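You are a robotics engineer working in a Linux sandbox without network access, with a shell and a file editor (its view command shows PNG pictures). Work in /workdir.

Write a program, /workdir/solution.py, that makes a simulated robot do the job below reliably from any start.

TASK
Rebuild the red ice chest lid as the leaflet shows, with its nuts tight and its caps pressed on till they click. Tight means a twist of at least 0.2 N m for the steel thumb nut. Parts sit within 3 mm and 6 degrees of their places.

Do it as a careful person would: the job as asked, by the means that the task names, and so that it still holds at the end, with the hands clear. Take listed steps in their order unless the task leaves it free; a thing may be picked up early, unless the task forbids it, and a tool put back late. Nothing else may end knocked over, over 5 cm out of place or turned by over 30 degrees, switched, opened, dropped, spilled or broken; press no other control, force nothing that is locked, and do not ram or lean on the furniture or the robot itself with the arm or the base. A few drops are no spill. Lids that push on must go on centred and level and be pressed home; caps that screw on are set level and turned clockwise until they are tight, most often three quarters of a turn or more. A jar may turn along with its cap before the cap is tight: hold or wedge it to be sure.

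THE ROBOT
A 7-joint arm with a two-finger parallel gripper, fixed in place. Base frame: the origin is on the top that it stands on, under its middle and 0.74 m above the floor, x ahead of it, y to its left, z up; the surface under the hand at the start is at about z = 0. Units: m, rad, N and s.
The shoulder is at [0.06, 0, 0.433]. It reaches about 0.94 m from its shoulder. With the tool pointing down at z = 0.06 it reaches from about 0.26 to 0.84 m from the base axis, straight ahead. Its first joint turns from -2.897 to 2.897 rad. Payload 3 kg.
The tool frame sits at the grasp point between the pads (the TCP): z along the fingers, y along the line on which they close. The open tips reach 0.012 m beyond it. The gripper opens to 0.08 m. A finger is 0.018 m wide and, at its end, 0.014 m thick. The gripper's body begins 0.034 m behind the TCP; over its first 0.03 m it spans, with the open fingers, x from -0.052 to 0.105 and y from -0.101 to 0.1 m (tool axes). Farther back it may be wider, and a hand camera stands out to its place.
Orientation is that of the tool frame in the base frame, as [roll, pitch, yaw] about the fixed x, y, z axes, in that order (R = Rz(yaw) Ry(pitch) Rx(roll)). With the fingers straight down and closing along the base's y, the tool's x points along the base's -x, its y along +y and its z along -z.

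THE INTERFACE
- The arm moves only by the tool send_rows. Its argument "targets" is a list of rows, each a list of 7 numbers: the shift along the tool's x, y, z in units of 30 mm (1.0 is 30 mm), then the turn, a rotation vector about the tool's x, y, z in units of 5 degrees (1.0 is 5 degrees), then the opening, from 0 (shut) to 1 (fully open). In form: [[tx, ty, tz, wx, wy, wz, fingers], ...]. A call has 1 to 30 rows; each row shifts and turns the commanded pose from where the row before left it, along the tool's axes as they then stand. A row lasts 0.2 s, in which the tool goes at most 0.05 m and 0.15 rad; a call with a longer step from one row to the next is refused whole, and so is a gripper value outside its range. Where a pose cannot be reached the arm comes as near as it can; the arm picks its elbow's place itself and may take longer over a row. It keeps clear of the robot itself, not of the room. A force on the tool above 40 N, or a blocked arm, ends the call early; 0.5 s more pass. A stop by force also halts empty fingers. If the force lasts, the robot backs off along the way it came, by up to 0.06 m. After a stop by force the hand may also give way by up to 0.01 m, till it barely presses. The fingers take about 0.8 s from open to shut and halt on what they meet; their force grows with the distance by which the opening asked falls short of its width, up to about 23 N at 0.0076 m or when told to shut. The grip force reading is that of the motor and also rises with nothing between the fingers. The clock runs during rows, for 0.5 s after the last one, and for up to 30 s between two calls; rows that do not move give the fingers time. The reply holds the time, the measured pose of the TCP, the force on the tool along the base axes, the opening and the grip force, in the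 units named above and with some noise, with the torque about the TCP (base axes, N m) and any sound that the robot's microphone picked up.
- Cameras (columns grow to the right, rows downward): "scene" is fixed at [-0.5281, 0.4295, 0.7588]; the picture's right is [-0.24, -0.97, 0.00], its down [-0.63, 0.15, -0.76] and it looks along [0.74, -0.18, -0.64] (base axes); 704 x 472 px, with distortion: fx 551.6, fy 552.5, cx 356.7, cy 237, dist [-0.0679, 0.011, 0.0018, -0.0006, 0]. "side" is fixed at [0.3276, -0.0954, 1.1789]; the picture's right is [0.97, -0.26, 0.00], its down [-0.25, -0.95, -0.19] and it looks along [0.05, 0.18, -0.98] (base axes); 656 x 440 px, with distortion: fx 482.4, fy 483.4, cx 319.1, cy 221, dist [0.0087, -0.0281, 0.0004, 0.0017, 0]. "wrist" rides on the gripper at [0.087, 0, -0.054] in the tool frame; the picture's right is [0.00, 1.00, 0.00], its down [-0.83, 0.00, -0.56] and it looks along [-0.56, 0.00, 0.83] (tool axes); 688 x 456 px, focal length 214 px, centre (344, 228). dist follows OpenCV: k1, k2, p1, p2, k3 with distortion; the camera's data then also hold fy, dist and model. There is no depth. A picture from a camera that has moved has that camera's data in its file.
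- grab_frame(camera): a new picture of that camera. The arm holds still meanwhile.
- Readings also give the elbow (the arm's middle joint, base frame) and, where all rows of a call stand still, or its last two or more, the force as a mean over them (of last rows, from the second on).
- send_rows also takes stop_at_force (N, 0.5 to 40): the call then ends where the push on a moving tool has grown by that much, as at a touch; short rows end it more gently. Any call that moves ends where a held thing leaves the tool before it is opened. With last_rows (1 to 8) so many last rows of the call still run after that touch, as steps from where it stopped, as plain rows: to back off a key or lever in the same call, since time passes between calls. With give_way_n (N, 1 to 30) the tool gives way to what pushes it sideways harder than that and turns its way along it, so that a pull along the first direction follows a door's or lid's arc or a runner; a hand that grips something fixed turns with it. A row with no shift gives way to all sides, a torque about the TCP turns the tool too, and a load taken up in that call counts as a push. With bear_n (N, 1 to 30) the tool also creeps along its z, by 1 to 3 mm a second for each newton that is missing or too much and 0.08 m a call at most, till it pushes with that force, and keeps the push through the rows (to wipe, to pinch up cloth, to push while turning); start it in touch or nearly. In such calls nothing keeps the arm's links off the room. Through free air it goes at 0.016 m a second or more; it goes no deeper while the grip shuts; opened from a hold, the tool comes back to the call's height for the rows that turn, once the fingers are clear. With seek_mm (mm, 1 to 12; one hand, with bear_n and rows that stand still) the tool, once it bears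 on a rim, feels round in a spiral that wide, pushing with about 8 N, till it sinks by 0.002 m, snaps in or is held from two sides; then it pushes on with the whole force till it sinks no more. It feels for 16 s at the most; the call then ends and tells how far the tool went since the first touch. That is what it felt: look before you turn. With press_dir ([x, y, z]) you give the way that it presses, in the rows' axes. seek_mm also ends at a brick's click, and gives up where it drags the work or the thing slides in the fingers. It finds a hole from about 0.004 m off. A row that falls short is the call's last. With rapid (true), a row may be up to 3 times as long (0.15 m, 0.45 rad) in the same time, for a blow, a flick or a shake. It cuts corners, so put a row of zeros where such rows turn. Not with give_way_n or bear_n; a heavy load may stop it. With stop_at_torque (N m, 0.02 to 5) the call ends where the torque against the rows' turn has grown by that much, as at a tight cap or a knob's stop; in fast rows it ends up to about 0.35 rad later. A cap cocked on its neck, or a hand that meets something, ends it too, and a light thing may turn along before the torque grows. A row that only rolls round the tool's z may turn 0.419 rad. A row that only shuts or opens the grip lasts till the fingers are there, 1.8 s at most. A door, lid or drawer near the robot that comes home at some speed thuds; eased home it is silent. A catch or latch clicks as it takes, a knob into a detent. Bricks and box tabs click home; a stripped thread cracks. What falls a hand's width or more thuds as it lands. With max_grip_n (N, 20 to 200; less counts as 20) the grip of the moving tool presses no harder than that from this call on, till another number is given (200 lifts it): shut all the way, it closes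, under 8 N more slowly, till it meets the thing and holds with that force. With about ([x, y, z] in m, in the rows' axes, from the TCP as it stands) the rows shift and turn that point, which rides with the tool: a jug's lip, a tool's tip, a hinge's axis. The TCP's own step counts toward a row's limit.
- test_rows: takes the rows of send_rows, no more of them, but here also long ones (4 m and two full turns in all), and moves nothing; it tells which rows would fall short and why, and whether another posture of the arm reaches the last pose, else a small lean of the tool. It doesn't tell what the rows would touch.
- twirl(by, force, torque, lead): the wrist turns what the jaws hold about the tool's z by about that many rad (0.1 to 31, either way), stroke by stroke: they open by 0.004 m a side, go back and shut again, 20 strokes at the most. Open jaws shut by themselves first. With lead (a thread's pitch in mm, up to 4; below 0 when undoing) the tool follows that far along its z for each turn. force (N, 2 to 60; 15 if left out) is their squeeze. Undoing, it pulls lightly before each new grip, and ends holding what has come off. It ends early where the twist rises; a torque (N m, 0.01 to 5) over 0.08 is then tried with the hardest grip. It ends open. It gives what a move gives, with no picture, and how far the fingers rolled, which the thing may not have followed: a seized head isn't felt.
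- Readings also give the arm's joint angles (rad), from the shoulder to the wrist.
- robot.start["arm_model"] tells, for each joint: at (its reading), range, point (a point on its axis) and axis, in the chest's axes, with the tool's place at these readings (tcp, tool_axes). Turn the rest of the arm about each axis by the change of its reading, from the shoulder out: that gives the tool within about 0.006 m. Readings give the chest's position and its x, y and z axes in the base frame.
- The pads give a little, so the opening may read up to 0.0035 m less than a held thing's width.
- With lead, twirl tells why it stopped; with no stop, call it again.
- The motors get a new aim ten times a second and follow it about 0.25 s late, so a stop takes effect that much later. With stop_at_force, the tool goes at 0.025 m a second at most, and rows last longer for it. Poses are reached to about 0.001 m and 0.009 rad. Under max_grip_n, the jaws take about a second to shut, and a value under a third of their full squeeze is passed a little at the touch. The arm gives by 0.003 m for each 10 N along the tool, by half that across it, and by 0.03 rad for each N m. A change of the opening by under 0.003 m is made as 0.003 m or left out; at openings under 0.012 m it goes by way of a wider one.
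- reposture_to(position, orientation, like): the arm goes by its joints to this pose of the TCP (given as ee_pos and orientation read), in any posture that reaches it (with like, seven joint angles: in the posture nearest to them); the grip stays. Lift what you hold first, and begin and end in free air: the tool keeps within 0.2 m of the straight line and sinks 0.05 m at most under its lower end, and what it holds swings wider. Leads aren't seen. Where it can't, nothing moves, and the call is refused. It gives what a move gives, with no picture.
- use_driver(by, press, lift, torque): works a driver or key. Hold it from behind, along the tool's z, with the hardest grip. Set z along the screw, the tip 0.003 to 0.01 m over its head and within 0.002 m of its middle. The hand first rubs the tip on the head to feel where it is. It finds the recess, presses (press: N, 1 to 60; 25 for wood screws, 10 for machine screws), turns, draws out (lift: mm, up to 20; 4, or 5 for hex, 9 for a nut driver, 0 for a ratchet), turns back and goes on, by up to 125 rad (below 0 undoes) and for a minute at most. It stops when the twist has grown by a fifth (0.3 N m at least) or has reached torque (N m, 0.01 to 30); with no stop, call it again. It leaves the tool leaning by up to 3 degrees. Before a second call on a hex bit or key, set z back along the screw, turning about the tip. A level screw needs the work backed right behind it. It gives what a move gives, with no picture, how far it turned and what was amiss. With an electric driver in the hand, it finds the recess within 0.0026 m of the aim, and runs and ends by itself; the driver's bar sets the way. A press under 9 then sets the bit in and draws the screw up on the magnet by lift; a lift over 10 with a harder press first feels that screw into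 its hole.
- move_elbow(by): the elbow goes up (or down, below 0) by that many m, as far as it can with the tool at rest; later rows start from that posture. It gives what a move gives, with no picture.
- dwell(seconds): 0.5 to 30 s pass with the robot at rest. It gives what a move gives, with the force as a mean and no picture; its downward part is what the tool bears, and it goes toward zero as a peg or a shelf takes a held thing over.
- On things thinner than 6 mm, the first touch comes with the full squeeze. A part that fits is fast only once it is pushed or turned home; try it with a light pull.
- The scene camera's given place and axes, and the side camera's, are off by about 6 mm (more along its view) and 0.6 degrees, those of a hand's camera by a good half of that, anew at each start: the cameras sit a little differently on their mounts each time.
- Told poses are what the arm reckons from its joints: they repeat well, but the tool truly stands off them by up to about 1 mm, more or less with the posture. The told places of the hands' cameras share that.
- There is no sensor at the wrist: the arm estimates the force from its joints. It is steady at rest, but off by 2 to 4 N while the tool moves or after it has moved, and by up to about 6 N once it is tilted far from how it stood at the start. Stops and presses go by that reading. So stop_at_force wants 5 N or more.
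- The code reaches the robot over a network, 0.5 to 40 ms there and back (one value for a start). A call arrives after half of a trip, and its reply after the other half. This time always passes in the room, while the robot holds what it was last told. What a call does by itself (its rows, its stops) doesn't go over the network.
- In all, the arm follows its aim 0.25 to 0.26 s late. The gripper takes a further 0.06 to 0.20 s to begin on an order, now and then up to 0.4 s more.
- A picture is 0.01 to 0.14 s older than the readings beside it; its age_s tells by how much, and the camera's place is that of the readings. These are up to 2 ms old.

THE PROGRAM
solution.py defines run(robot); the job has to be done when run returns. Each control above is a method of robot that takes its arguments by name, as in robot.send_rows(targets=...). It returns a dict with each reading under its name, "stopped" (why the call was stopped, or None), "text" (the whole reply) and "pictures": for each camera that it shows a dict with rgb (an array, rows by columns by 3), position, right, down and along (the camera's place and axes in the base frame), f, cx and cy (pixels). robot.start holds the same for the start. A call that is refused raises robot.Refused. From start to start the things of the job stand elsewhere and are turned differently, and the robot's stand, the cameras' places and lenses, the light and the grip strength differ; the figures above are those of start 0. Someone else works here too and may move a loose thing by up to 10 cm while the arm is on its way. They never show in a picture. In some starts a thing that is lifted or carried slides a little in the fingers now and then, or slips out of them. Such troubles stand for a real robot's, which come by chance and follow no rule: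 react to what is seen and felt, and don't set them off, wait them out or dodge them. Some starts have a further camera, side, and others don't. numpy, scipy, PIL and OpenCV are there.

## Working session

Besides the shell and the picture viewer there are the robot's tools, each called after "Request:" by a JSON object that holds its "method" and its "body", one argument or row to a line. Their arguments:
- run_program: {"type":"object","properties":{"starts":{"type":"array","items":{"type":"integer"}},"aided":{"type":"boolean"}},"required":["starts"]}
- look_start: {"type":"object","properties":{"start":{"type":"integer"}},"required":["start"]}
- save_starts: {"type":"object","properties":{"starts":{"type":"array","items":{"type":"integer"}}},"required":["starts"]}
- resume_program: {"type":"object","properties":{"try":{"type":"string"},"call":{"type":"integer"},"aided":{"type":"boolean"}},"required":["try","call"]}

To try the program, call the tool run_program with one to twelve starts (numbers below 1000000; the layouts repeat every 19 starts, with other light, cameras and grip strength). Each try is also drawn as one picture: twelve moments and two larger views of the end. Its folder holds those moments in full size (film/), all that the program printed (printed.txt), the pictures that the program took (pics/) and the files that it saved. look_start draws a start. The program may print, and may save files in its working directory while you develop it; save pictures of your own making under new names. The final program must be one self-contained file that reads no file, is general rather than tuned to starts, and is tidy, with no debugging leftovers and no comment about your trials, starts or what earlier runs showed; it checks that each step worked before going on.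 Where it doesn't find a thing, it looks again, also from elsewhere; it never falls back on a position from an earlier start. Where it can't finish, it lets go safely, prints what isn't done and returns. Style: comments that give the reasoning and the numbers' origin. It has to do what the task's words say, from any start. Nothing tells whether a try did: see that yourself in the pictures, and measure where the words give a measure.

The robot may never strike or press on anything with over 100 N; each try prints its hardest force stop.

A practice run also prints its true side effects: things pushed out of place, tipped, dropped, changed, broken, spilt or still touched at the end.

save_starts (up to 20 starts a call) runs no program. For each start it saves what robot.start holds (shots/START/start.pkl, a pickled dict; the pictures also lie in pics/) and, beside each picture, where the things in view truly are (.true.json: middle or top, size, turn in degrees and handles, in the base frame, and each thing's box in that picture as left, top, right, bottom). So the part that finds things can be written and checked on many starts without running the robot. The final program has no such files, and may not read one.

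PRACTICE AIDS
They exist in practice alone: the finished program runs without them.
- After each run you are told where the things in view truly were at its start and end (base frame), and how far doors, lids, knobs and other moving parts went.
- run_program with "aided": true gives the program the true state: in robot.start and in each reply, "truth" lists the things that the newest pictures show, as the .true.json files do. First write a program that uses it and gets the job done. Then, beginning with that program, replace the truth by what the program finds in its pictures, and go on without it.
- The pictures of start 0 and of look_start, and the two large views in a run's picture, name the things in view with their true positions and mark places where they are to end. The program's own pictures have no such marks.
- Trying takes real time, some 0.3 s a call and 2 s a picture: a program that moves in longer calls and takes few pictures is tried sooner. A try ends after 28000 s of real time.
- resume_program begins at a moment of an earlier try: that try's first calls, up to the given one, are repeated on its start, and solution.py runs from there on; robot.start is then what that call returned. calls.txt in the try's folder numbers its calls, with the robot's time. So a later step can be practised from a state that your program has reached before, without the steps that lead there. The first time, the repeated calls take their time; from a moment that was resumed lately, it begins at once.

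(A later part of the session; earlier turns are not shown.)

```bash
cd /workdir; cat dev/src/00_head.py dev/src/10_geometry.py dev/src/20_robot.py
```

```text
"""Rebuild the ice chest lid in the order of its leaflet."""
from dataclasses import dataclass, field
from functools import cached_property
from itertools import product

import cv2
import numpy as np
from scipy.ndimage import binary_erosion, binary_fill_holes, gaussian_filter1d
from scipy.optimize import least_squares
from scipy.spatial.transform import Rotation

MM = 0.001
DEG = np.pi / 180


class Trouble(Exception):
    """A step did not work; whoever asked for it may try in another way."""


class Missing(Trouble):
    """A part is not at the place (a pose) where it was thought to be, or its place is not known."""

    def __init__(self, message, place=None):
        super().__init__(message)
        self.place = place


def note(*words):  #DEV
    pass  #DEV


def say(*words):
    print(*words)


# ---------------------------------------------------------------------------
# Geometry. Poses are 4 x 4 matrices, in the base frame unless named otherwise.
# ---------------------------------------------------------------------------

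def shift(x=0.0, y=0.0, z=0.0):
    pose = np.eye(4)
    pose[:3, 3] = x, y, z
    return pose


def turn(x=0.0, y=0.0, z=0.0):
    """The turn with this rotation vector."""
    pose = np.eye(4)
    pose[:3, :3] = cv2.Rodrigues(np.array([x, y, z], float))[0]
    return pose


def level(x, y, yaw, z=0.0):
    return shift(x, y, z) @ turn(z=yaw)


def nudge(six):
    """A small change of pose from three shifts and a rotation vector."""
    return shift(*six[:3]) @ turn(*six[3:6])


def inverse(pose):
    return np.linalg.inv(pose)


def carry(pose, points):
    """Points (n x 3) as one pose or a stack of poses places them."""
    return np.asarray(points, float) @ np.swapaxes(pose[..., :3, :3], -1, -2) + pose[..., None, :3, 3]


def heading(pose):
    return np.arctan2(pose[1, 0], pose[0, 0])


def wrap(angle, period=2 * np.pi):
    return (angle + period / 2) % period - period / 2


def apart(a, b):
    """Distance between two poses as seen from above."""
    return np.linalg.norm(a[:2, 3] - b[:2, 3])


def differ(a, b):
    """How far two poses differ; a turn counts by the way that it makes 0.1 m from its axis."""
    change = inverse(a) @ b
    return np.linalg.norm(change[:3, 3]) + 0.1 * Rotation.from_matrix(change[:3, :3]).magnitude()


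def unit(vectors):
    return vectors / (np.linalg.norm(vectors, axis=-1, keepdims=True) + 1e-12)


def lattice(*axes):
    return np.array(list(product(*axes)), float)


class Box:
    """A block from corner `low` to corner `high` in a frame, grown on all sides by `pad`."""

    def __init__(self, low, high, frame=np.eye(4), pad=0.0):
        low, high = np.array(low, float), np.array(high, float)
        self.frame = frame @ shift(*(low + high) / 2)
        self.half, self.pad = (high - low) / 2, pad

    def local(self, points):
        return (points - self.frame[:3, 3]) @ self.frame[:3, :3]

    def corners(self):
        return carry(self.frame, lattice((-1, 1), (-1, 1), (-1, 1)) * (self.half + self.pad))

    def distance(self, points):
        out = np.abs(self.local(points)) - self.half
        return np.linalg.norm(np.maximum(out, 0), axis=-1) + np.minimum(out.max(-1), 0) - self.pad

    def hides(self, eye, points):
        """Whether the block lies between the eye and each point."""
        start = self.local(eye)
        way = self.local(points) - start
        way = np.where(np.abs(way) < 1e-9, 1e-9, way)
        half = self.half + self.pad
        a, b = (-half - start) / way, (half - start) / way
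        enter, leave = np.minimum(a, b).max(-1), np.maximum(a, b).min(-1)
        return (enter < leave) & (leave > 0) & (enter < 1)


def clearance(boxes, centres, radii):
    """The least gap between the boxes and each set of spheres (centres: sets x spheres x 3)."""
    gap = np.full(centres.shape[:-2], 0.1)
    middle = centres.mean(-2)
    span = (np.linalg.norm(centres - middle[..., None, :], axis=-1) + radii).max(-1)
    for box in boxes:
        near = box.distance(middle) - span < gap
        if near.any():
            gap[near] = np.minimum(gap[near], (box.distance(centres[near]) - radii).min(-1))
    return gap


# ---------------------------------------------------------------------------
# The robot: its shape, its kinematics and its moves.
# ---------------------------------------------------------------------------

DOWN = turn(x=np.pi)   # fingers straight down, the hand camera on the frame's +x side
TIP = 12 * MM          # the fingertips reach this far beyond the TCP
FINGER = 9 * MM        # half a finger's width
WIDE = 80 * MM         # the full opening
AXIS = np.array([0.06, 0.0])  # where the first joint's axis stands

# The robot's own stand, measured in the fixed cameras' pictures: the plate that overhangs the
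# table, the foot under it, the arm's base with its column, and the pole on the plate's corner.
PLATE = Box((-0.2, -0.13, 0.07), (0.15, 0.21, 0.1), pad=3 * MM)
STAND = [PLATE,
         Box((0, 0, -0.1), (0, 0, -0.03), pad=0.115),
         Box((-0.04, -0.02, 0.14), (0.05, 0.02, 0.17), pad=0.07),
         Box((0.06, 0, 0.17), (0.06, 0, 0.44), pad=0.075),
         Box((-0.17, 0.165, 0.1), (-0.17, 0.165, 1.5), pad=0.04)]
TABLE = Box((-2, -2, -1), (2, 2, 0))


def spheres(xs, ys, zs, radius):
    return np.array([(*centre, radius) for centre in product(xs, ys, zs)])


# The hand without its fingers as spheres (x, y, z, radius) in the tool frame: the task's figures,
# refined from side views of the hand, with 2 to 3 mm to spare.
HAND = np.vstack([
    spheres((-0.013, 0.013), np.linspace(-0.094, 0.094, 13), (-0.042,), 0.011),
    spheres((0,), np.linspace(-0.082, 0.082, 9), (-0.06, -0.088), 0.028),
    spheres((-0.044,), (-0.009, 0.009), (-0.048, -0.068), 0.012),     # box on the hand's back
    spheres((0.092,), (0,), (-0.061,), 0.021),                        # camera
    spheres((0.04, 0.06), (0,), (-0.08,), 0.016),                     # its bracket
    spheres((-0.015, 0.015), (-0.068,), (-0.127,), 0.026),            # guiding grip
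    spheres((0,), (0,), (-0.13, -0.17, -0.21, -0.25), 0.049)])        # wrist
NOTHING = np.empty((0, 4))


def hand_spheres(opening):
    """The hand with its fingers, which step 13 mm outward between pad and root."""
    y = opening / 2 + np.array([3, 11]) * MM
    sides = np.r_[y, -y]
    return np.vstack([HAND,
                      spheres((-6 * MM, 6 * MM), sides, (9 * MM, 2 * MM, -5 * MM), 3 * MM),
                      spheres((0,), np.array([-1, 1]) * (opening / 2 + 0.014), (-0.014,), 0.009),
                      spheres((0,), np.array([-1, 1]) * (opening / 2 + 0.019), (-0.027,), 0.011)])


class Kinematics:
    """The arm as robot.start["arm_model"] gives it. All methods take stacks of postures."""

    def __init__(self, start):
        model, chest = start["arm_model"], np.array(start["chest position"])
        self.home = np.array(model["at"])
        self.low, self.high = np.array(model["range"]).T
        self.points = np.array(model["point"]) + chest
        self.axes = unit(np.array(model["axis"]))
        self.tool = shift(*(np.array(model["tcp"]) + chest))
        self.tool[:3, :3] = Rotation.from_matrix(np.array(model["tool_axes"]).T).as_matrix()
        self.cross = [np.cross(np.eye(3), axis) for axis in self.axes]

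    def forward(self, q):
        """Tool poses, and a point on each joint's axis with that axis."""
        pose = np.tile(np.eye(4), (len(q), 1, 1))
        points, axes = np.empty((2, len(q), 7, 3))
        for j, k in enumerate(self.cross):
            axes[:, j] = pose[:, :3, :3] @ self.axes[j]
            points[:, j] = pose[:, :3, :3] @ self.points[j] + pose[:, :3, 3]
            angle = (q[:, j] - self.home[j])[:, None, None]
            pose[:, :3, :3] = pose[:, :3, :3] @ (np.eye(3) + np.sin(angle) * k + (1 - np.cos(angle)) * (k @ k))
            pose[:, :3, 3] = points[:, j] - pose[:, :3, :3] @ self.points[j]
        return pose @ self.tool, points, axes

    def solve(self, goals, q, rounds=40, margin=0.04):
        """Damped least squares from postures q, kept `margin` rad off the joints' ends."""
        low, high = self.low + margin, self.high - margin
        q = np.clip(q, low, high)
        for _ in range(rounds):
            pose, points, axes = self.forward(q)
            twist = Rotation.from_matrix(goals[:, :3, :3] @ pose[:, :3, :3].swapaxes(1, 2)).as_rotvec()
            error = np.hstack([goals[:, :3, 3] - pose[:, :3, 3], 0.3 * twist])
            jacobian = np.concatenate([np.cross(axes, pose[:, None, :3, 3] - points), 0.3 * axes], -1)
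            if np.abs(error).max() < 0.05 * MM:
                break
            for _ in range(2):  # the second pass leaves out the joints that push against their ends
                square = jacobian.swapaxes(1, 2) @ jacobian + 2e-4 * np.eye(6)
                step = (jacobian @ np.linalg.solve(square, error[..., None]))[..., 0]
                stuck = ((q <= low) & (step < 0)) | ((q >= high) & (step > 0))
                jacobian = jacobian * ~stuck[..., None]
            step /= np.maximum(1, np.abs(step).max(1, keepdims=True) / 0.4)
            q = np.clip(q + step, low, high)
        return q, np.abs(error).max(1) < 0.5 * MM

    def seeds(self, goal):
        """Starting postures for a pose: the elbow up, then swung to either side."""
        azimuth = np.arctan2(goal[1, 3] - AXIS[1], goal[0, 3] - AXIS[0])
        roll = wrap(azimuth - np.arctan2(goal[1, 1], goal[0, 1]) + np.pi / 2 + 0.8) - 0.8
        rows = []
        for swing, wrist in ((0, 0), (0.5, -0.9), (-0.5, 0.9), (0.9, -1.6), (-0.9, 1.6), (0, 1.4), (0, -1.4)):
            rows.append([azimuth - swing, 0.6, swing, 2.4, wrist, 0.5, wrap(roll - 0.7 * wrist + 0.8) - 0.8])
        return np.array(rows)

    def links(self, q):
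        """Tool poses, and the arm from elbow to wrist as spheres (centres, radii)."""
        pose, points, axes = self.forward(q)
        elbow, wrist, flange = points[:, 3], points[:, 5], points[:, 6]
        along, bulge = axes[:, 4], axes[:, 5]
        centres = [wrist, (wrist + flange) / 2, wrist + 0.075 * bulge, wrist + 0.07 * bulge - 0.09 * along,
                   wrist + 0.035 * bulge - 0.18 * along, wrist - 0.27 * along, elbow]
        return pose, np.stack(centres, 1), np.array([0.06, 0.05, 0.058, 0.05, 0.055, 0.065, 0.1])


class Arm:
    """Plans and makes moves. `obstacles()` gives the boxes that the arm is to keep off."""

    def __init__(self, robot, obstacles):
        self.robot, self.obstacles = robot, obstacles
        self.kinematics = Kinematics(robot.start)
        self.reading = robot.start
        self.aim = self.pose           # the commanded pose, from which the next row starts
        self.fingers = WIDE            # the commanded opening
        self.load = NOTHING            # spheres round what is held, in the tool frame
        self.refused = np.empty((0, 7))   # postures that the robot would not go to

    @property
    def pose(self):
        pose = shift(*self.reading["ee_pos"])
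        pose[:3, :3] = Rotation.from_euler("xyz", self.reading["orientation"]).as_matrix()
        return pose

    @property
    def joints(self):
        return np.array(self.reading["joint angles"])

    @property
    def opening(self):
        return self.reading["opening"]

    @property
    def force(self):
        return np.array(self.reading.get("mean force", self.reading["force"]))

    def heard(self, sound):
        return sound in self.reading["text"]

    def call(self, control, **arguments):
        try:
            self.reading = getattr(self.robot, control)(**arguments)
        except self.robot.Refused as refusal:
            raise Trouble(f"{control} was refused: {refusal}") from None
        return self.reading["stopped"]

    # -- planning --

    def hand_gap(self, poses, opening, boxes, load=NOTHING, table=True):
        shape = np.vstack([hand_spheres(opening), load])
        return clearance(boxes + STAND + [TABLE] * table, carry(poses, shape[:, :3]), shape[:, 3])

    def gap(self, q, opening, boxes, load=NOTHING):
        """The least gap between the whole arm, in each posture, and everything else."""
        poses, centres, radii = self.kinematics.links(q)
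        gap = np.minimum(self.hand_gap(poses, opening, boxes, load), clearance(boxes + STAND + [TABLE], centres, radii))
        return np.where((np.abs(q[:, None] - self.refused).max(-1) < 0.15).any(1), -1, gap)

    def postures(self, ways, opening, boxes, load=NOTHING):
        """For each way (poses that rows will join), the best posture at its first pose and its cost.

        The cost is infinite where the arm cannot follow the way clear of the boxes.
        """
        ways = np.array(ways)
        best, cost = np.zeros((len(ways), 7)), np.full(len(ways), np.inf)
        free = np.flatnonzero((self.hand_gap(ways, opening, boxes, load) > 0).all(1))
        if len(free):
            seeds = np.array([self.kinematics.seeds(ways[i, -1]) for i in free])
            owner, q = np.repeat(free, seeds.shape[1]), seeds.reshape(-1, 7)
            # Solve the last pose first, as it is the tightest, and walk back from there.
            room = np.full(len(q), np.inf)
            for k in reversed(range(ways.shape[1])):
                if len(q):
                    last = k == ways.shape[1] - 1
                    new, good = self.kinematics.solve(ways[owner, k], q, 40 if last else 12)
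                    good &= last | (np.abs(new - q).max(1) < 1.2)
                    good[good] = self.gap(new[good], opening, boxes, load) > 0
                    room = np.minimum(room, np.minimum(new - self.kinematics.low, self.kinematics.high - new).min(1))
                    owner, q, room = owner[good], new[good], room[good]
            # An upright elbow and a straight wrist, well off the joints' ends, track rows best.
            price = (0.3 * np.abs(q[:, 2]) + 0.3 * np.abs(q[:, 4]) + 4 * np.maximum(0, 0.2 - room)
                     + 0.05 * np.abs(q - self.joints).sum(1))
            for i, posture, amount in zip(owner, q, price):
                if amount < cost[i]:
                    best[i], cost[i] = posture, amount
        return best, cost

    def route(self, goal):
        """Postures that lead to the goal posture by straight joint moves in free air."""
        boxes, start = self.obstacles(), self.joints
        ends = np.array([start, goal])
        slack = self.gap(ends, self.opening, boxes, self.load) - 2 * MM

        def free(a, b):
            """Keep 15 mm off, except near an end that is itself closer to something."""
            q = np.linspace(a, b, 3 + int(np.abs(b - a).max() / 0.03))
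            poses = self.kinematics.forward(q)[0]
            away = np.abs(q[:, None] - ends).max(-1)
            needed = np.minimum(0.015, (slack + 0.02 * away).min(1))
            sinks = min(poses[0, 2, 3], poses[-1, 2, 3]) - poses[:, 2, 3].min()
            return sinks < 0.04 and (self.gap(q, self.opening, boxes, self.load) >= needed).all()

        if free(start, goal):
            return [goal]
        # Otherwise go by postures above the two ends, the lowest and nearest that will do.
        stops = []
        for q, pose in zip(ends, self.kinematics.forward(ends)[0]):
            out = np.append(unit(pose[:2, 3] - AXIS), 0)
            moves = sorted(product((0.05, 0.12, 0.2, 0.3), (0, 0.08, -0.08, 0.18, -0.18)),
                           key=lambda move: move[0] + 1.5 * abs(move[1]))
            raised = np.array([shift(*(out * far)) @ shift(z=up) @ pose for up, far in moves])
            found, good = self.kinematics.solve(raised, np.tile(q, (len(moves), 1)), 20)
            good &= self.gap(found, self.opening, boxes, self.load) > 0.015
            stops.append([q] + [stop for stop in found[good] if free(q, stop)])
        pairs = sorted(product(range(len(stops[0])), range(len(stops[1]))), key=sum)[1:]
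        for i, j in pairs[:80]:
            if free(stops[0][i], stops[1][j]):
                return [stops[0][i]] * (i > 0) + [stops[1][j]] * (j > 0) + [goal]
        # Last, by an upright posture 0.45 m out and 0.4 m up, where the hand can turn freely.
        for share in (0.5, 0.0, 1.0):
            middle = start + (goal - start) * share
            middle = np.array([middle[0] + middle[2], -0.25, 0, 2.4, 0, 1.0, middle[6] + 0.7 * middle[4]])
            middle = np.clip(middle, self.kinematics.low + 0.1, self.kinematics.high - 0.1)
            ways = [next((k for k, stop in enumerate(side) if free(stop, middle)), None) for side in stops]
            if None not in ways:
                i, j = ways
                return [stops[0][i]] * (i > 0) + [middle] + [stops[1][j]] * (j > 0) + [goal]
        raise Trouble("no free way for the arm")

    # -- moving --

    def travel(self, pose, posture):
        """Go by the joints to a pose in free air."""
        steps, last = [], self.joints
        for stop in self.route(posture):
            # Short legs keep the tool near the straight line, as reposture_to demands.
            legs = 1 + int(np.abs(stop - last)[:4].max() / 1.1)
            steps += list(np.linspace(last, stop, legs + 1)[1:])
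            last = stop
        poses = list(self.kinematics.forward(np.array(steps))[0][:-1]) + [pose]
        for q, goal in zip(steps, poses):
            try:
                stopped = self.call("reposture_to", position=goal[:3, 3].tolist(), like=q.tolist(),
                                    orientation=Rotation.from_matrix(goal[:3, :3]).as_euler("xyz").tolist())
            except Trouble:
                if np.abs(q - self.joints).max() > 0.2:
                    self.refused = np.vstack([self.refused, q])
                raise
            self.aim = self.pose if stopped else goal
            if stopped:
                raise Trouble(f"the arm was stopped on its way: {stopped}")

    def rows(self, start, goal, step):
        """Rows for the straight way between two poses, `step` m and 0.12 rad a row at most."""
        way = goal[:3, 3] - start[:3, 3]
        twist = Rotation.from_matrix(start[:3, :3].T @ goal[:3, :3]).as_rotvec()
        count = 1 + int(max(np.linalg.norm(way) / step, np.linalg.norm(twist) / 0.12))
        return [[*((start @ turn(*twist * i / count))[:3, :3].T @ way / count / 0.03).tolist(),
                 *(twist / count / (5 * DEG)).tolist(), float(self.fingers / WIDE)] for i in range(count)]

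    def send(self, rows, goal, **options):
        """Send rows that lead to `goal`; gives the reason if they did not get there."""
        stopped = self.call("send_rows", targets=rows, **options)
        if self.heard("row's line"):   # after a touch, the commanded pose is as far along as the tool got
            way = unit(goal[:3, 3] - self.aim[:3, 3])
            self.aim = shift(*way * (way @ (self.pose[:3, 3] - self.aim[:3, 3]))) @ self.aim
        elif stopped or self.heard("out of reach"):
            self.aim = self.pose
            return stopped or ("out of reach" if differ(self.pose, goal) > 2 * MM else None)
        else:
            self.aim = goal
        return stopped

    def move(self, *goals, step=0.025, **options):
        """Go straight through the poses; gives the reason if the move was stopped."""
        rows = sum((self.rows(a, b, step) for a, b in zip((self.aim,) + goals, goals)), [])
        if len(rows) > 30:
            return self.move(*goals, step=1.5 * step, **options)
        return self.send(rows, goals[-1], **options)

    def rolling(self, angle):
        """Rows that roll the tool about its z; those that do nothing else may turn 0.419 rad each."""
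        count = 1 + int(abs(angle) / 0.4)
        return [[0, 0, 0, 0, 0, float(angle / count / (5 * DEG)), self.fingers / WIDE]] * count

    def roll(self, angle, sink=0.0, **options):
        """Go `sink` along the fingers, then roll."""
        down = self.rows(self.aim, self.aim @ shift(z=sink), 0.01) if sink else []
        return self.send(down + self.rolling(angle), self.aim @ level(0, 0, angle, sink), **options)

    def can_roll(self, angle):
        return "every row is in reach" in self.robot.test_rows(targets=self.rolling(angle))["text"]

    def set_fingers(self, opening):
        self.fingers = float(np.clip(opening, 0, WIDE))
        self.send([[0, 0, 0, 0, 0, 0, self.fingers / WIDE]], self.aim)
```

```bash
cd /workdir; cat dev/src/30_shapes.py dev/src/40_vision.py
```

```text
# ---------------------------------------------------------------------------
# The things of the job. Sizes are measured in the hand camera's pictures.
# ---------------------------------------------------------------------------

def oblong(left, right, near, far):
    return np.array([(left, near), (right, near), (right, far), (left, far)], float)


def centred(width, length, x=0.0):
    return oblong(x - width / 2, x + width / 2, -length / 2, length / 2)


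def circle(radius, x=0.0, y=0.0, sides=24):
    """A polygon whose sides touch the circle."""
    angles = np.arange(sides) * 2 * np.pi / sides
    return np.c_[np.cos(angles), np.sin(angles)] * radius / np.cos(np.pi / sides) + (x, y)


def along_outline(outline, z, spacing, corner=0.0):
    """Rows of (point, tangent, outward normal) along a counter-clockwise outline, and their sides."""
    rows, sides = [], []
    for side, (a, b) in enumerate(zip(outline, np.roll(outline, -1, 0))):
        length, (tx, ty) = np.linalg.norm(b - a) - 2 * corner, unit(b - a)
        count = max(1, round(length / spacing))
        for place in corner + (np.arange(count) + 0.5) / count * length:
            rows.append([(a[0] + tx * place, a[1] + ty * place, z), (tx, ty, 0), (ty, -tx, 0)])
            sides.append(side)
    return np.array(rows), np.array(sides)


class Solid:
    """A convex outline drawn out from z = low to z = high in a frame."""

    def __init__(self, outline, low, high, frame=np.eye(4), spacing=2 * MM):
        count, up = len(outline), np.array([0, 0, 1.0])
        way = unit(np.roll(outline, -1, 0) - outline)
        normals = np.vstack([np.c_[way[:, 1], -way[:, 0], np.zeros(count)], -up, up])
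        offsets = np.r_[(normals[:count, :2] * outline).sum(1), -low, high]
        rows, faces, creases = [], [], []
        for z, lid in ((low, count), (high, count + 1)):
            rim, sides = along_outline(outline, z, spacing)
            rows += list(rim)
            faces += [(side, lid) for side in sides]
            creases += [True] * len(rim)
        # Upright edges count only where they bound the picture: a drum has no others.
        steps = max(1, round((high - low) / spacing))
        for side, z in product(range(count), low + (np.arange(steps) + 0.5) / steps * (high - low)):
            before = (side - 1) % count
            rows.append([(*outline[side], z), up, unit(normals[side] + normals[before])])
            faces.append((before, side))
            creases.append(False)
        self.rows, self.faces, self.creases = np.array(rows) @ frame[:3, :3].T, np.array(faces), np.array(creases)
        self.rows[:, 0] += frame[:3, 3]
        self.normals = normals @ frame[:3, :3].T
        self.offsets = offsets + self.normals @ frame[:3, 3]
        self.corners = carry(frame, [(*corner, z) for corner in outline for z in (low, high)])

    def edges(self, eye):
        facing = (self.normals @ eye > self.offsets)[self.faces].sum(1)
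        return self.rows[(facing == 1) | ((facing == 2) & self.creases)]

    def covers(self, eye, points):
        """Whether each point lies in this solid, or behind it as seen from the eye."""
        inside = self.offsets + 0.1 * MM - points @ self.normals.T
        rate = (eye - points) @ self.normals.T
        reach = inside / np.where(np.abs(rate) < 1e-12, 1e-12, rate)
        return np.where(rate < 0, reach, 0).max(1).clip(0) < np.where(rate >= 0, reach, 1).min(1)


class Shape:
    """Solids, and marks such as holes on their upper faces. The origin is on the underside."""

    def __init__(self, solids, marks=()):
        self.solids = solids
        self.marks = np.concatenate([np.empty((0, 3, 3)), *marks])
        self.corners = np.vstack([np.empty((0, 3))] + [solid.corners for solid in solids])
        self.radius, self.height = np.linalg.norm(self.corners[:, :2], axis=1).max(), self.corners[:, 2].max()

    def edges(self, eye):
        """Rows of (point, tangent, outward normal) for all that shows from the eye."""
        rows = [self.marks]
        for solid in self.solids:
            shown = solid.edges(eye)
            for other in self.solids:
                if other is not solid:
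                    shown = shown[~other.covers(eye, shown[:, 0])]
            rows.append(shown)
        return np.concatenate(rows)

    def box(self, pose, pad=0.0):
        return Box(self.corners.min(0), self.corners.max(0), pose, pad)


def holes(z, *circles):
    return [along_outline(circle(*(np.array(hole) * MM), sides=12), z * MM, 1)[0] for hole in circles]


def block(left, right, near, far, low, high, spacing=2):
    return Solid(oblong(left, right, near, far) * MM, low * MM, high * MM, spacing=spacing * MM)


def drum(radius, low, high, frame=np.eye(4)):
    return Solid(circle(radius * MM), low * MM, high * MM, frame)


# The shell's frame: on the table under its middle, x along it and y toward its hinge side.
DECK = 26 * MM
POCKET_FLOOR = 8 * MM
STUD_TOP = 43 * MM
POCKETS = [(-88.5 * MM, 92 * MM), (-29.5 * MM, 66 * MM), (29.5 * MM, 66 * MM), (88.5 * MM, 92 * MM)]  # x, length
POCKET_WIDTH = 43 * MM
STUDS = np.array([(-85, 77), (85, 77), (0, -77)]) * MM
POSTS = lattice((-129, 129), (-32, 32)) * MM
RIM = along_outline(centred(292 * MM, 192 * MM), DECK, 6 * MM, corner=15 * MM)[0]
POCKET_RIMS = [along_outline(centred(POCKET_WIDTH, length, x), DECK, 6 * MM, corner=4 * MM)[0] * [[1], [1], [-1]]
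               for x, length in POCKETS]
SHELL_SIZE = np.array([148 * MM, 98 * MM, DECK])

KNUCKLE = shift(0, 25 * MM, 6 * MM) @ turn(y=np.pi / 2)
MOUNTING_HOLES = holes(8, (3.85, 0, 0), (2.9, -18, 0), (2.9, 18, 0))
SHAPES = {
    "long foam": Shape([block(-20.6, 20.6, -44.8, 44.8, 0, 29.3, 4)]),
    "short foam": Shape([block(-20.6, 20.6, -32, 32, 0, 29.3, 4)]),
    "hinge": Shape([block(-25, 25, -13, 20, 0, 8), drum(6, -25, -11.5, KNUCKLE), drum(6, 11.5, 25, KNUCKLE)],
                   MOUNTING_HOLES),
    "latch": Shape([block(-26, 26, -24, 13, 0, 8), block(-12.5, 12.5, -35, -24, 0, 15)], MOUNTING_HOLES),
    "nut": Shape([drum(12, 7, 18), drum(8, 0, 7)], holes(18, (3.5, 0, 0))),
    "liner": Shape([block(-141, 141, -47, 47, 0, 4, 6), block(-115.5, 115.5, -52.7, 52.7, 0, 14.6, 6),
                    block(-35, 35, -8.7, 8.7, 14.6, 31, 4)], holes(4, *[(3.8, *post / MM) for post in POSTS])),
    "leaflet": Shape([block(-210, 210, 0, 193, 0, 2, 50)]),   # its foot
    "cap": Shape([drum(8.75, 0, 17)]),
}
NEEDED = {"long foam": 2, "short foam": 2, "hinge": 2, "latch": 1, "nut": 3, "liner": 1, "cap": 4}
# Kinds that may be taken for each other from afar, the large ones first.
RIVALS = (("liner",), ("long foam", "short foam"), ("hinge", "latch"), ("nut", "cap"))
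# The turn after which a part looks the same.
PERIOD = {"long foam": np.pi, "short foam": np.pi, "hinge": 2 * np.pi, "latch": 2 * np.pi, "liner": np.pi,
          "nut": 0, "cap": 0}
# The heights at which a part shows its footprint. Steel sides mirror the wood: only tops count.
LEVELS = {"long foam": (0.003, 0.029), "short foam": (0.003, 0.029), "hinge": (0.002, 0.008), "latch": (0.008,),
          "liner": (0.001, 0.014), "leaflet": (0.002,), "nut": (0.018,), "cap": (0.004, 0.017)}


# ---------------------------------------------------------------------------
# Seeing: pictures, and the fit of a shape's edges to them.
# ---------------------------------------------------------------------------

class Camera:
    """A lens at a pose whose axes are the picture's right, its down and the line of sight."""

    def __init__(self, picture):
        self.pose = shift(*picture["position"])
        axes = np.stack([picture["right"], picture["down"], picture["along"]], 1)
        self.pose[:3, :3] = Rotation.from_matrix(axes).as_matrix()
        self.focal = np.array([picture["f"], picture.get("fy", picture["f"])], float)
        self.centre = np.array([picture["cx"], picture["cy"]], float)
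        self.dist = np.array(picture.get("dist", np.zeros(5)), float)
        self.size = np.array(picture["rgb"].shape[1::-1])

    @property
    def eye(self):
        return self.pose[:3, 3]

    def project(self, points, pose=None):
        """Pixels of points; those behind the lens or far off its axis land outside the picture."""
        pose = self.pose if pose is None else pose
        local = (points - pose[:3, 3]) @ pose[:3, :3]
        flat = local[..., :2] / np.maximum(local[..., 2:], 1e-4)
        if self.dist.any():
            (k1, k2, p1, p2, k3), x, y = self.dist, flat[..., 0], flat[..., 1]
            r2 = np.minimum(x * x + y * y, 4.0)
            radial = 1 + r2 * (k1 + r2 * (k2 + r2 * k3))
            flat = np.stack([x * radial + 2 * p1 * x * y + p2 * (r2 + 2 * x * x),
                             y * radial + 2 * p2 * x * y + p1 * (r2 + 2 * y * y)], -1)
        return np.clip(flat * self.focal + self.centre, -3000, 3000)

    def meets(self, pixels, z):
        """Where the pixels' rays meet the level z; far away if they point upward."""
        flat = cv2.undistortPoints(((pixels - self.centre) / self.focal).reshape(-1, 1, 2), np.eye(3), self.dist)
        rays = np.c_[flat[:, 0], np.ones(len(flat))].reshape(*pixels.shape[:-1], 3) @ self.pose[:3, :3].T
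        return self.eye + rays * (z - self.eye[2]) / np.minimum(rays[..., 2:], -1e-3)


def sample(image, pixels, outside=0):
    """An image's values at pixels given as rows x columns x 2."""
    return cv2.remap(image, pixels.astype(np.float32), None, cv2.INTER_LINEAR, borderValue=[outside] * 3)


def paint(mask, pixels, value):
    """Fill the convex hull of the pixels, to a sixteenth of a pixel."""
    cv2.fillConvexPoly(mask, cv2.convexHull(np.rint(pixels * 16).astype(np.int32)), value, shift=4)


def past_hand(camera, opening, held=()):
    """The mask of pixels that look past the hand; `camera` stands in the tool frame.

    The outlines are those of the fingers and of the body's lower edge, 2 mm larger all round.
    """
    mask = np.ones(camera.size[::-1], np.uint8)
    for side in (-1, 1):
        pad = lattice((-11, 11), (-2, 16), (14, -8))
        root = np.vstack([pad[pad[:, 2] < 0], lattice((-14, 14), (0, 30), (-36,))])
        for corners in (pad, root):
            paint(mask, camera.project((corners * MM + (0, opening / 2, 0)) * (1, side, 1)), 0)
    for corners in held:
        paint(mask, camera.project(corners), 0)
    mask[int(camera.project(np.array([22 * MM, 0, -32 * MM]))[1]):] = 0
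    return mask


class View(Camera):
    """A picture with its camera. `clear` marks the pixels that may be used.

    `doubt` is how far off it may show a place: 6 mm and 0.6 degrees at a metre, if uncalibrated.
    """

    def __init__(self, picture, mount=np.eye(4), clear=None, doubt=0.017):
        super().__init__(picture)
        self.told, self.doubt = self.pose, doubt
        self.pose = self.told @ mount
        self.rgb = picture["rgb"].astype(np.float32)
        self.clear = np.ones(self.rgb.shape[:2], np.uint8) if clear is None else clear

    def shows(self, points, boxes=(), border=3):
        """Whether each point is in the picture, neither behind the hand nor behind a box."""
        clear = cv2.erode(self.clear, np.ones((2 * border + 1,) * 2, np.uint8), borderValue=0)
        shown = sample(clear, self.project(points)[None])[0] > 0
        for box in boxes:
            shown &= ~box.hides(self.eye, points)
        return shown

    def table_mask(self, screens):
        """The usable pixels whose rays reach the table's level without meeting a box."""
        columns, rows = np.meshgrid(*[np.arange(2, size, 4) for size in self.size])
        ground = self.meets(np.stack([columns, rows], -1), 0)
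        hidden = np.any([box.hides(self.eye, ground) for box in screens], 0).astype(np.uint8)
        return self.clear * (cv2.resize(hidden * 255, tuple(self.size.tolist())) < 40)

    @cached_property
    def tones(self):
        return np.log(cv2.GaussianBlur(self.rgb, (0, 0), 0.7) + 3)

    @property
    def redness(self):
        """About 0.7 on the wooden table, lit or shaded, and 0.1 on the parts."""
        return self.tones[..., 0] - self.tones[..., 1]

    @property
    def blueness(self):
        return self.tones[..., 2] - self.tones[..., 0]


class EdgeFit:
    """Moves a pose until the edges of a shape lie on edges in the pictures.

    `edges(view, pose)` gives rows of (point, tangent, outward normal) in the thing's own frame.
    `spread` tells for each of the six ways to move (about `pivot`) how far off the pose may be.
    With `bright`, the thing is known to be brighter than what lies outward of its edges.
    """

    STEP = 0.25  # pixels between the samples across an edge

    def __init__(self, views, edges, pose, spread, bright=False, pivot=None):
        self.views, self.edges, self.bright = views, edges, bright
        self.free = np.flatnonzero(spread)
        self.spread = np.array(spread, float)[self.free]
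        self.pivot = pose if pivot is None else pivot
        self.rest = inverse(self.pivot) @ pose
        self.change = np.zeros(len(self.free))   # in units of the spread
        self.support, self.count, self.matches = 0.0, 0, []
        self.doubt = self.spread.copy()
        self.search()
        for _ in range(3):
            self.refine()
        self.pose = self.moved(self.change)

    def moved(self, change):
        six = np.zeros(6)
        six[self.free] = change * self.spread
        return self.pivot @ nudge(six) @ self.rest

    def linearise(self, view):
        """Edge points, their pixels and normals there, and how the free moves shift them."""
        pose = self.moved(self.change)
        rows = self.edges(view, pose)
        points = rows[:, 0]
        pixels = view.project(carry(pose, points))
        along, outward = (view.project(carry(pose, points + rows[:, k] * 0.2 * MM)) - pixels for k in (1, 2))
        normals = unit(along[:, ::-1] * (1, -1))
        normals *= np.where((normals * outward).sum(1) < 0, -1, 1)[:, None]
        shifts = [((view.project(carry(self.moved(self.change + 0.01 * way), points)) - pixels) * normals).sum(1)
                  for way in np.eye(len(self.free))]
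        return points, pixels, normals, np.stack(shifts, 1) / 0.01

    def strengths(self, view, pixels, normals, reach):
        """How clear an edge is (0 to 1) at each offset, up to `reach` pixels, along each normal."""
        offsets = np.arange(-reach - 2, reach + 2.01, self.STEP)
        line = pixels[:, None] + offsets[:, None] * normals[:, None]
        along = (normals[:, ::-1] * (1, -1))[:, None]
        profile = sum(sample(view.rgb, line + k * along) for k in (-1.5, -0.5, 0.5, 1.5)) / 4
        slope = gaussian_filter1d(profile, 0.6 / self.STEP, axis=1, order=1) / self.STEP
        slope = np.maximum(-slope[..., 1], 0) * 1.7 if self.bright else np.linalg.norm(slope, axis=-1)
        cut = int(2 / self.STEP)
        # Grain and wood texture give 2 to 4 grey levels a pixel, a part's outline 10 and more.
        return (slope / (slope + 10))[:, cut:-cut]

    def search(self):
        """Try a grid over the three freest moves, so that the fit starts on the right edges."""
        found = [(view, *self.linearise(view)[1:]) for view in self.views]
        found = [item for item in found if len(item[1])]
        if not found:
            return
        effect = np.percentile(np.abs(np.vstack([item[3] for item in found])), 90, axis=0)
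        counts = np.where(effect >= np.sort(effect)[-3:][0], np.clip(np.ceil(effect), 1, 10), 0).astype(int)
        grid = lattice(*[np.arange(-count, count + 1) / max(count, 1) for count in counts])
        blur = max(0.5, (effect / np.maximum(counts, 1))[counts > 0].max() / 2)
        score = np.zeros(len(grid))
        for view, pixels, normals, shifts in found:
            reach = int(min(effect.sum() + 3, 60))
            strength = gaussian_filter1d(self.strengths(view, pixels, normals, reach), blur / self.STEP, axis=1)
            index = np.rint((grid @ shifts.T + reach) / self.STEP).astype(int).clip(0, strength.shape[1] - 1)
            score += strength[np.arange(len(pixels)), index].sum(1)
        self.change = grid[np.argmax(score * (1 - 0.02 * (grid ** 2).sum(1)))]

    def refine(self, reach=2):
        """Match each point with the clearest edge near it and solve for the least robust error."""
        self.matches, parts = [], []
        for view in self.views:
            points, pixels, normals, shifts = self.linearise(view)
            if not len(points):
                continue
            strength = self.strengths(view, pixels, normals, reach)
            peak, rows = strength[:, 1:-1].argmax(1) + 1, np.arange(len(points))
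            before, best, after = (strength[rows, peak + k] for k in (-1, 0, 1))
            weight = np.where((best >= before) & (best >= after) & (best > 0.2), best, 0)
            between = np.clip(0.5 * (before - after) / np.minimum(before - 2 * best + after, -1e-9), -1, 1)
            offsets = (peak + between) * self.STEP - reach
            parts.append((shifts, offsets, weight))
            good = weight > 0
            self.matches.append((view, points[good], (pixels + offsets[:, None] * normals)[good], normals[good]))
        if not parts:
            self.support, self.count = 0.0, 0
            return
        shifts, offsets, weight = (np.concatenate(column) for column in zip(*parts))
        step = np.zeros(len(self.free))
        for _ in range(6):
            trust = weight / (1 + ((offsets - shifts @ step) / 0.6) ** 2)
            normal = shifts.T @ (shifts * trust[:, None]) + np.eye(len(step))
            step = np.linalg.solve(normal, shifts.T @ (trust * offsets) - self.change)
        self.change = self.change + step
        self.doubt = np.sqrt(np.diag(np.linalg.inv(normal))) * self.spread
        self.count = int(((weight > 0) & (np.abs(offsets - shifts @ step) < 0.8)).sum())
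        self.support = self.count / len(offsets)


def calibrate(matches, mount, shell):
    """The hand camera's true place on its mount, and the shell's pose, from matched edges.

    Views from several sides part the two; the deck's known height fixes the scale.
    """
    def errors(x):
        moved, pose = nudge(x[:6] * MM), shell @ level(*x[6:] * MM)
        misses = [((view.project(carry(pose, points), view.told @ moved) - pixels) * normals).sum(1)
                  for view, points, pixels, normals in matches]
        return np.concatenate(misses + [x[:3] / 8, x[3:6] / 12])  # twice the mount's stated errors

    first = np.r_[mount[:3, 3], Rotation.from_matrix(mount[:3, :3]).as_rotvec(), 0, 0, 0] / MM
    x = least_squares(errors, first, loss="soft_l1", f_scale=0.3, diff_step=None, max_nfev=25).x
    return nudge(x[:6] * MM), shell @ level(*x[6:] * MM)


def contrast(image):
    """Local contrast, clipped so that no one bright thing outweighs a pattern."""
    return np.clip(image - cv2.GaussianBlur(image, (0, 0), 5), -0.15, 0.15)


def shell_guesses(views, cell=4 * MM):
    """Likely poses of the shell, the best first: its pale deck and darker pockets seen from above."""
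    xs = np.arange(-0.9, 0.9, cell)
    ground = np.stack([*np.meshgrid(xs, xs), np.full((len(xs),) * 2, DECK)], -1)
    maps = []
    for view in views:
        pixels = view.project(ground)
        seen = cv2.erode(sample(view.clear, pixels), np.ones((9, 9), np.uint8))
        maps.append(contrast(np.log(sample(view.rgb, pixels)[..., 1] + 4)) * seen)
    u, v = np.meshgrid(*[np.arange(-0.2, 0.2 + cell / 2, cell)] * 2)
    found = []
    for yaw in np.arange(0, 180, 3) * DEG:
        x, y = np.abs(u * np.cos(yaw) + v * np.sin(yaw)), np.abs(v * np.cos(yaw) - u * np.sin(yaw))
        pattern = ((x < SHELL_SIZE[0]) & (y < SHELL_SIZE[1])).astype(np.float32)
        for middle, length in POCKETS:
            pattern[(np.abs(x - middle) < POCKET_WIDTH / 2) & (y < length / 2)] = 0.6
        pattern = contrast(pattern)
        score = sum(np.maximum(cv2.filter2D(image, -1, pattern), 0) for image in maps) / (pattern ** 2).sum()
        for _ in range(3):
            _, best, _, (column, row) = cv2.minMaxLoc(score)
            found.append((best, level(xs[column], xs[row], yaw)))
            cv2.circle(score, (column, row), 12, 0, -1)
    guesses = []
    for _, pose in sorted(found, key=lambda item: -item[0]):
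        if all(apart(pose, other) > 0.05 for other in guesses):
            guesses.append(pose)
    return guesses
```

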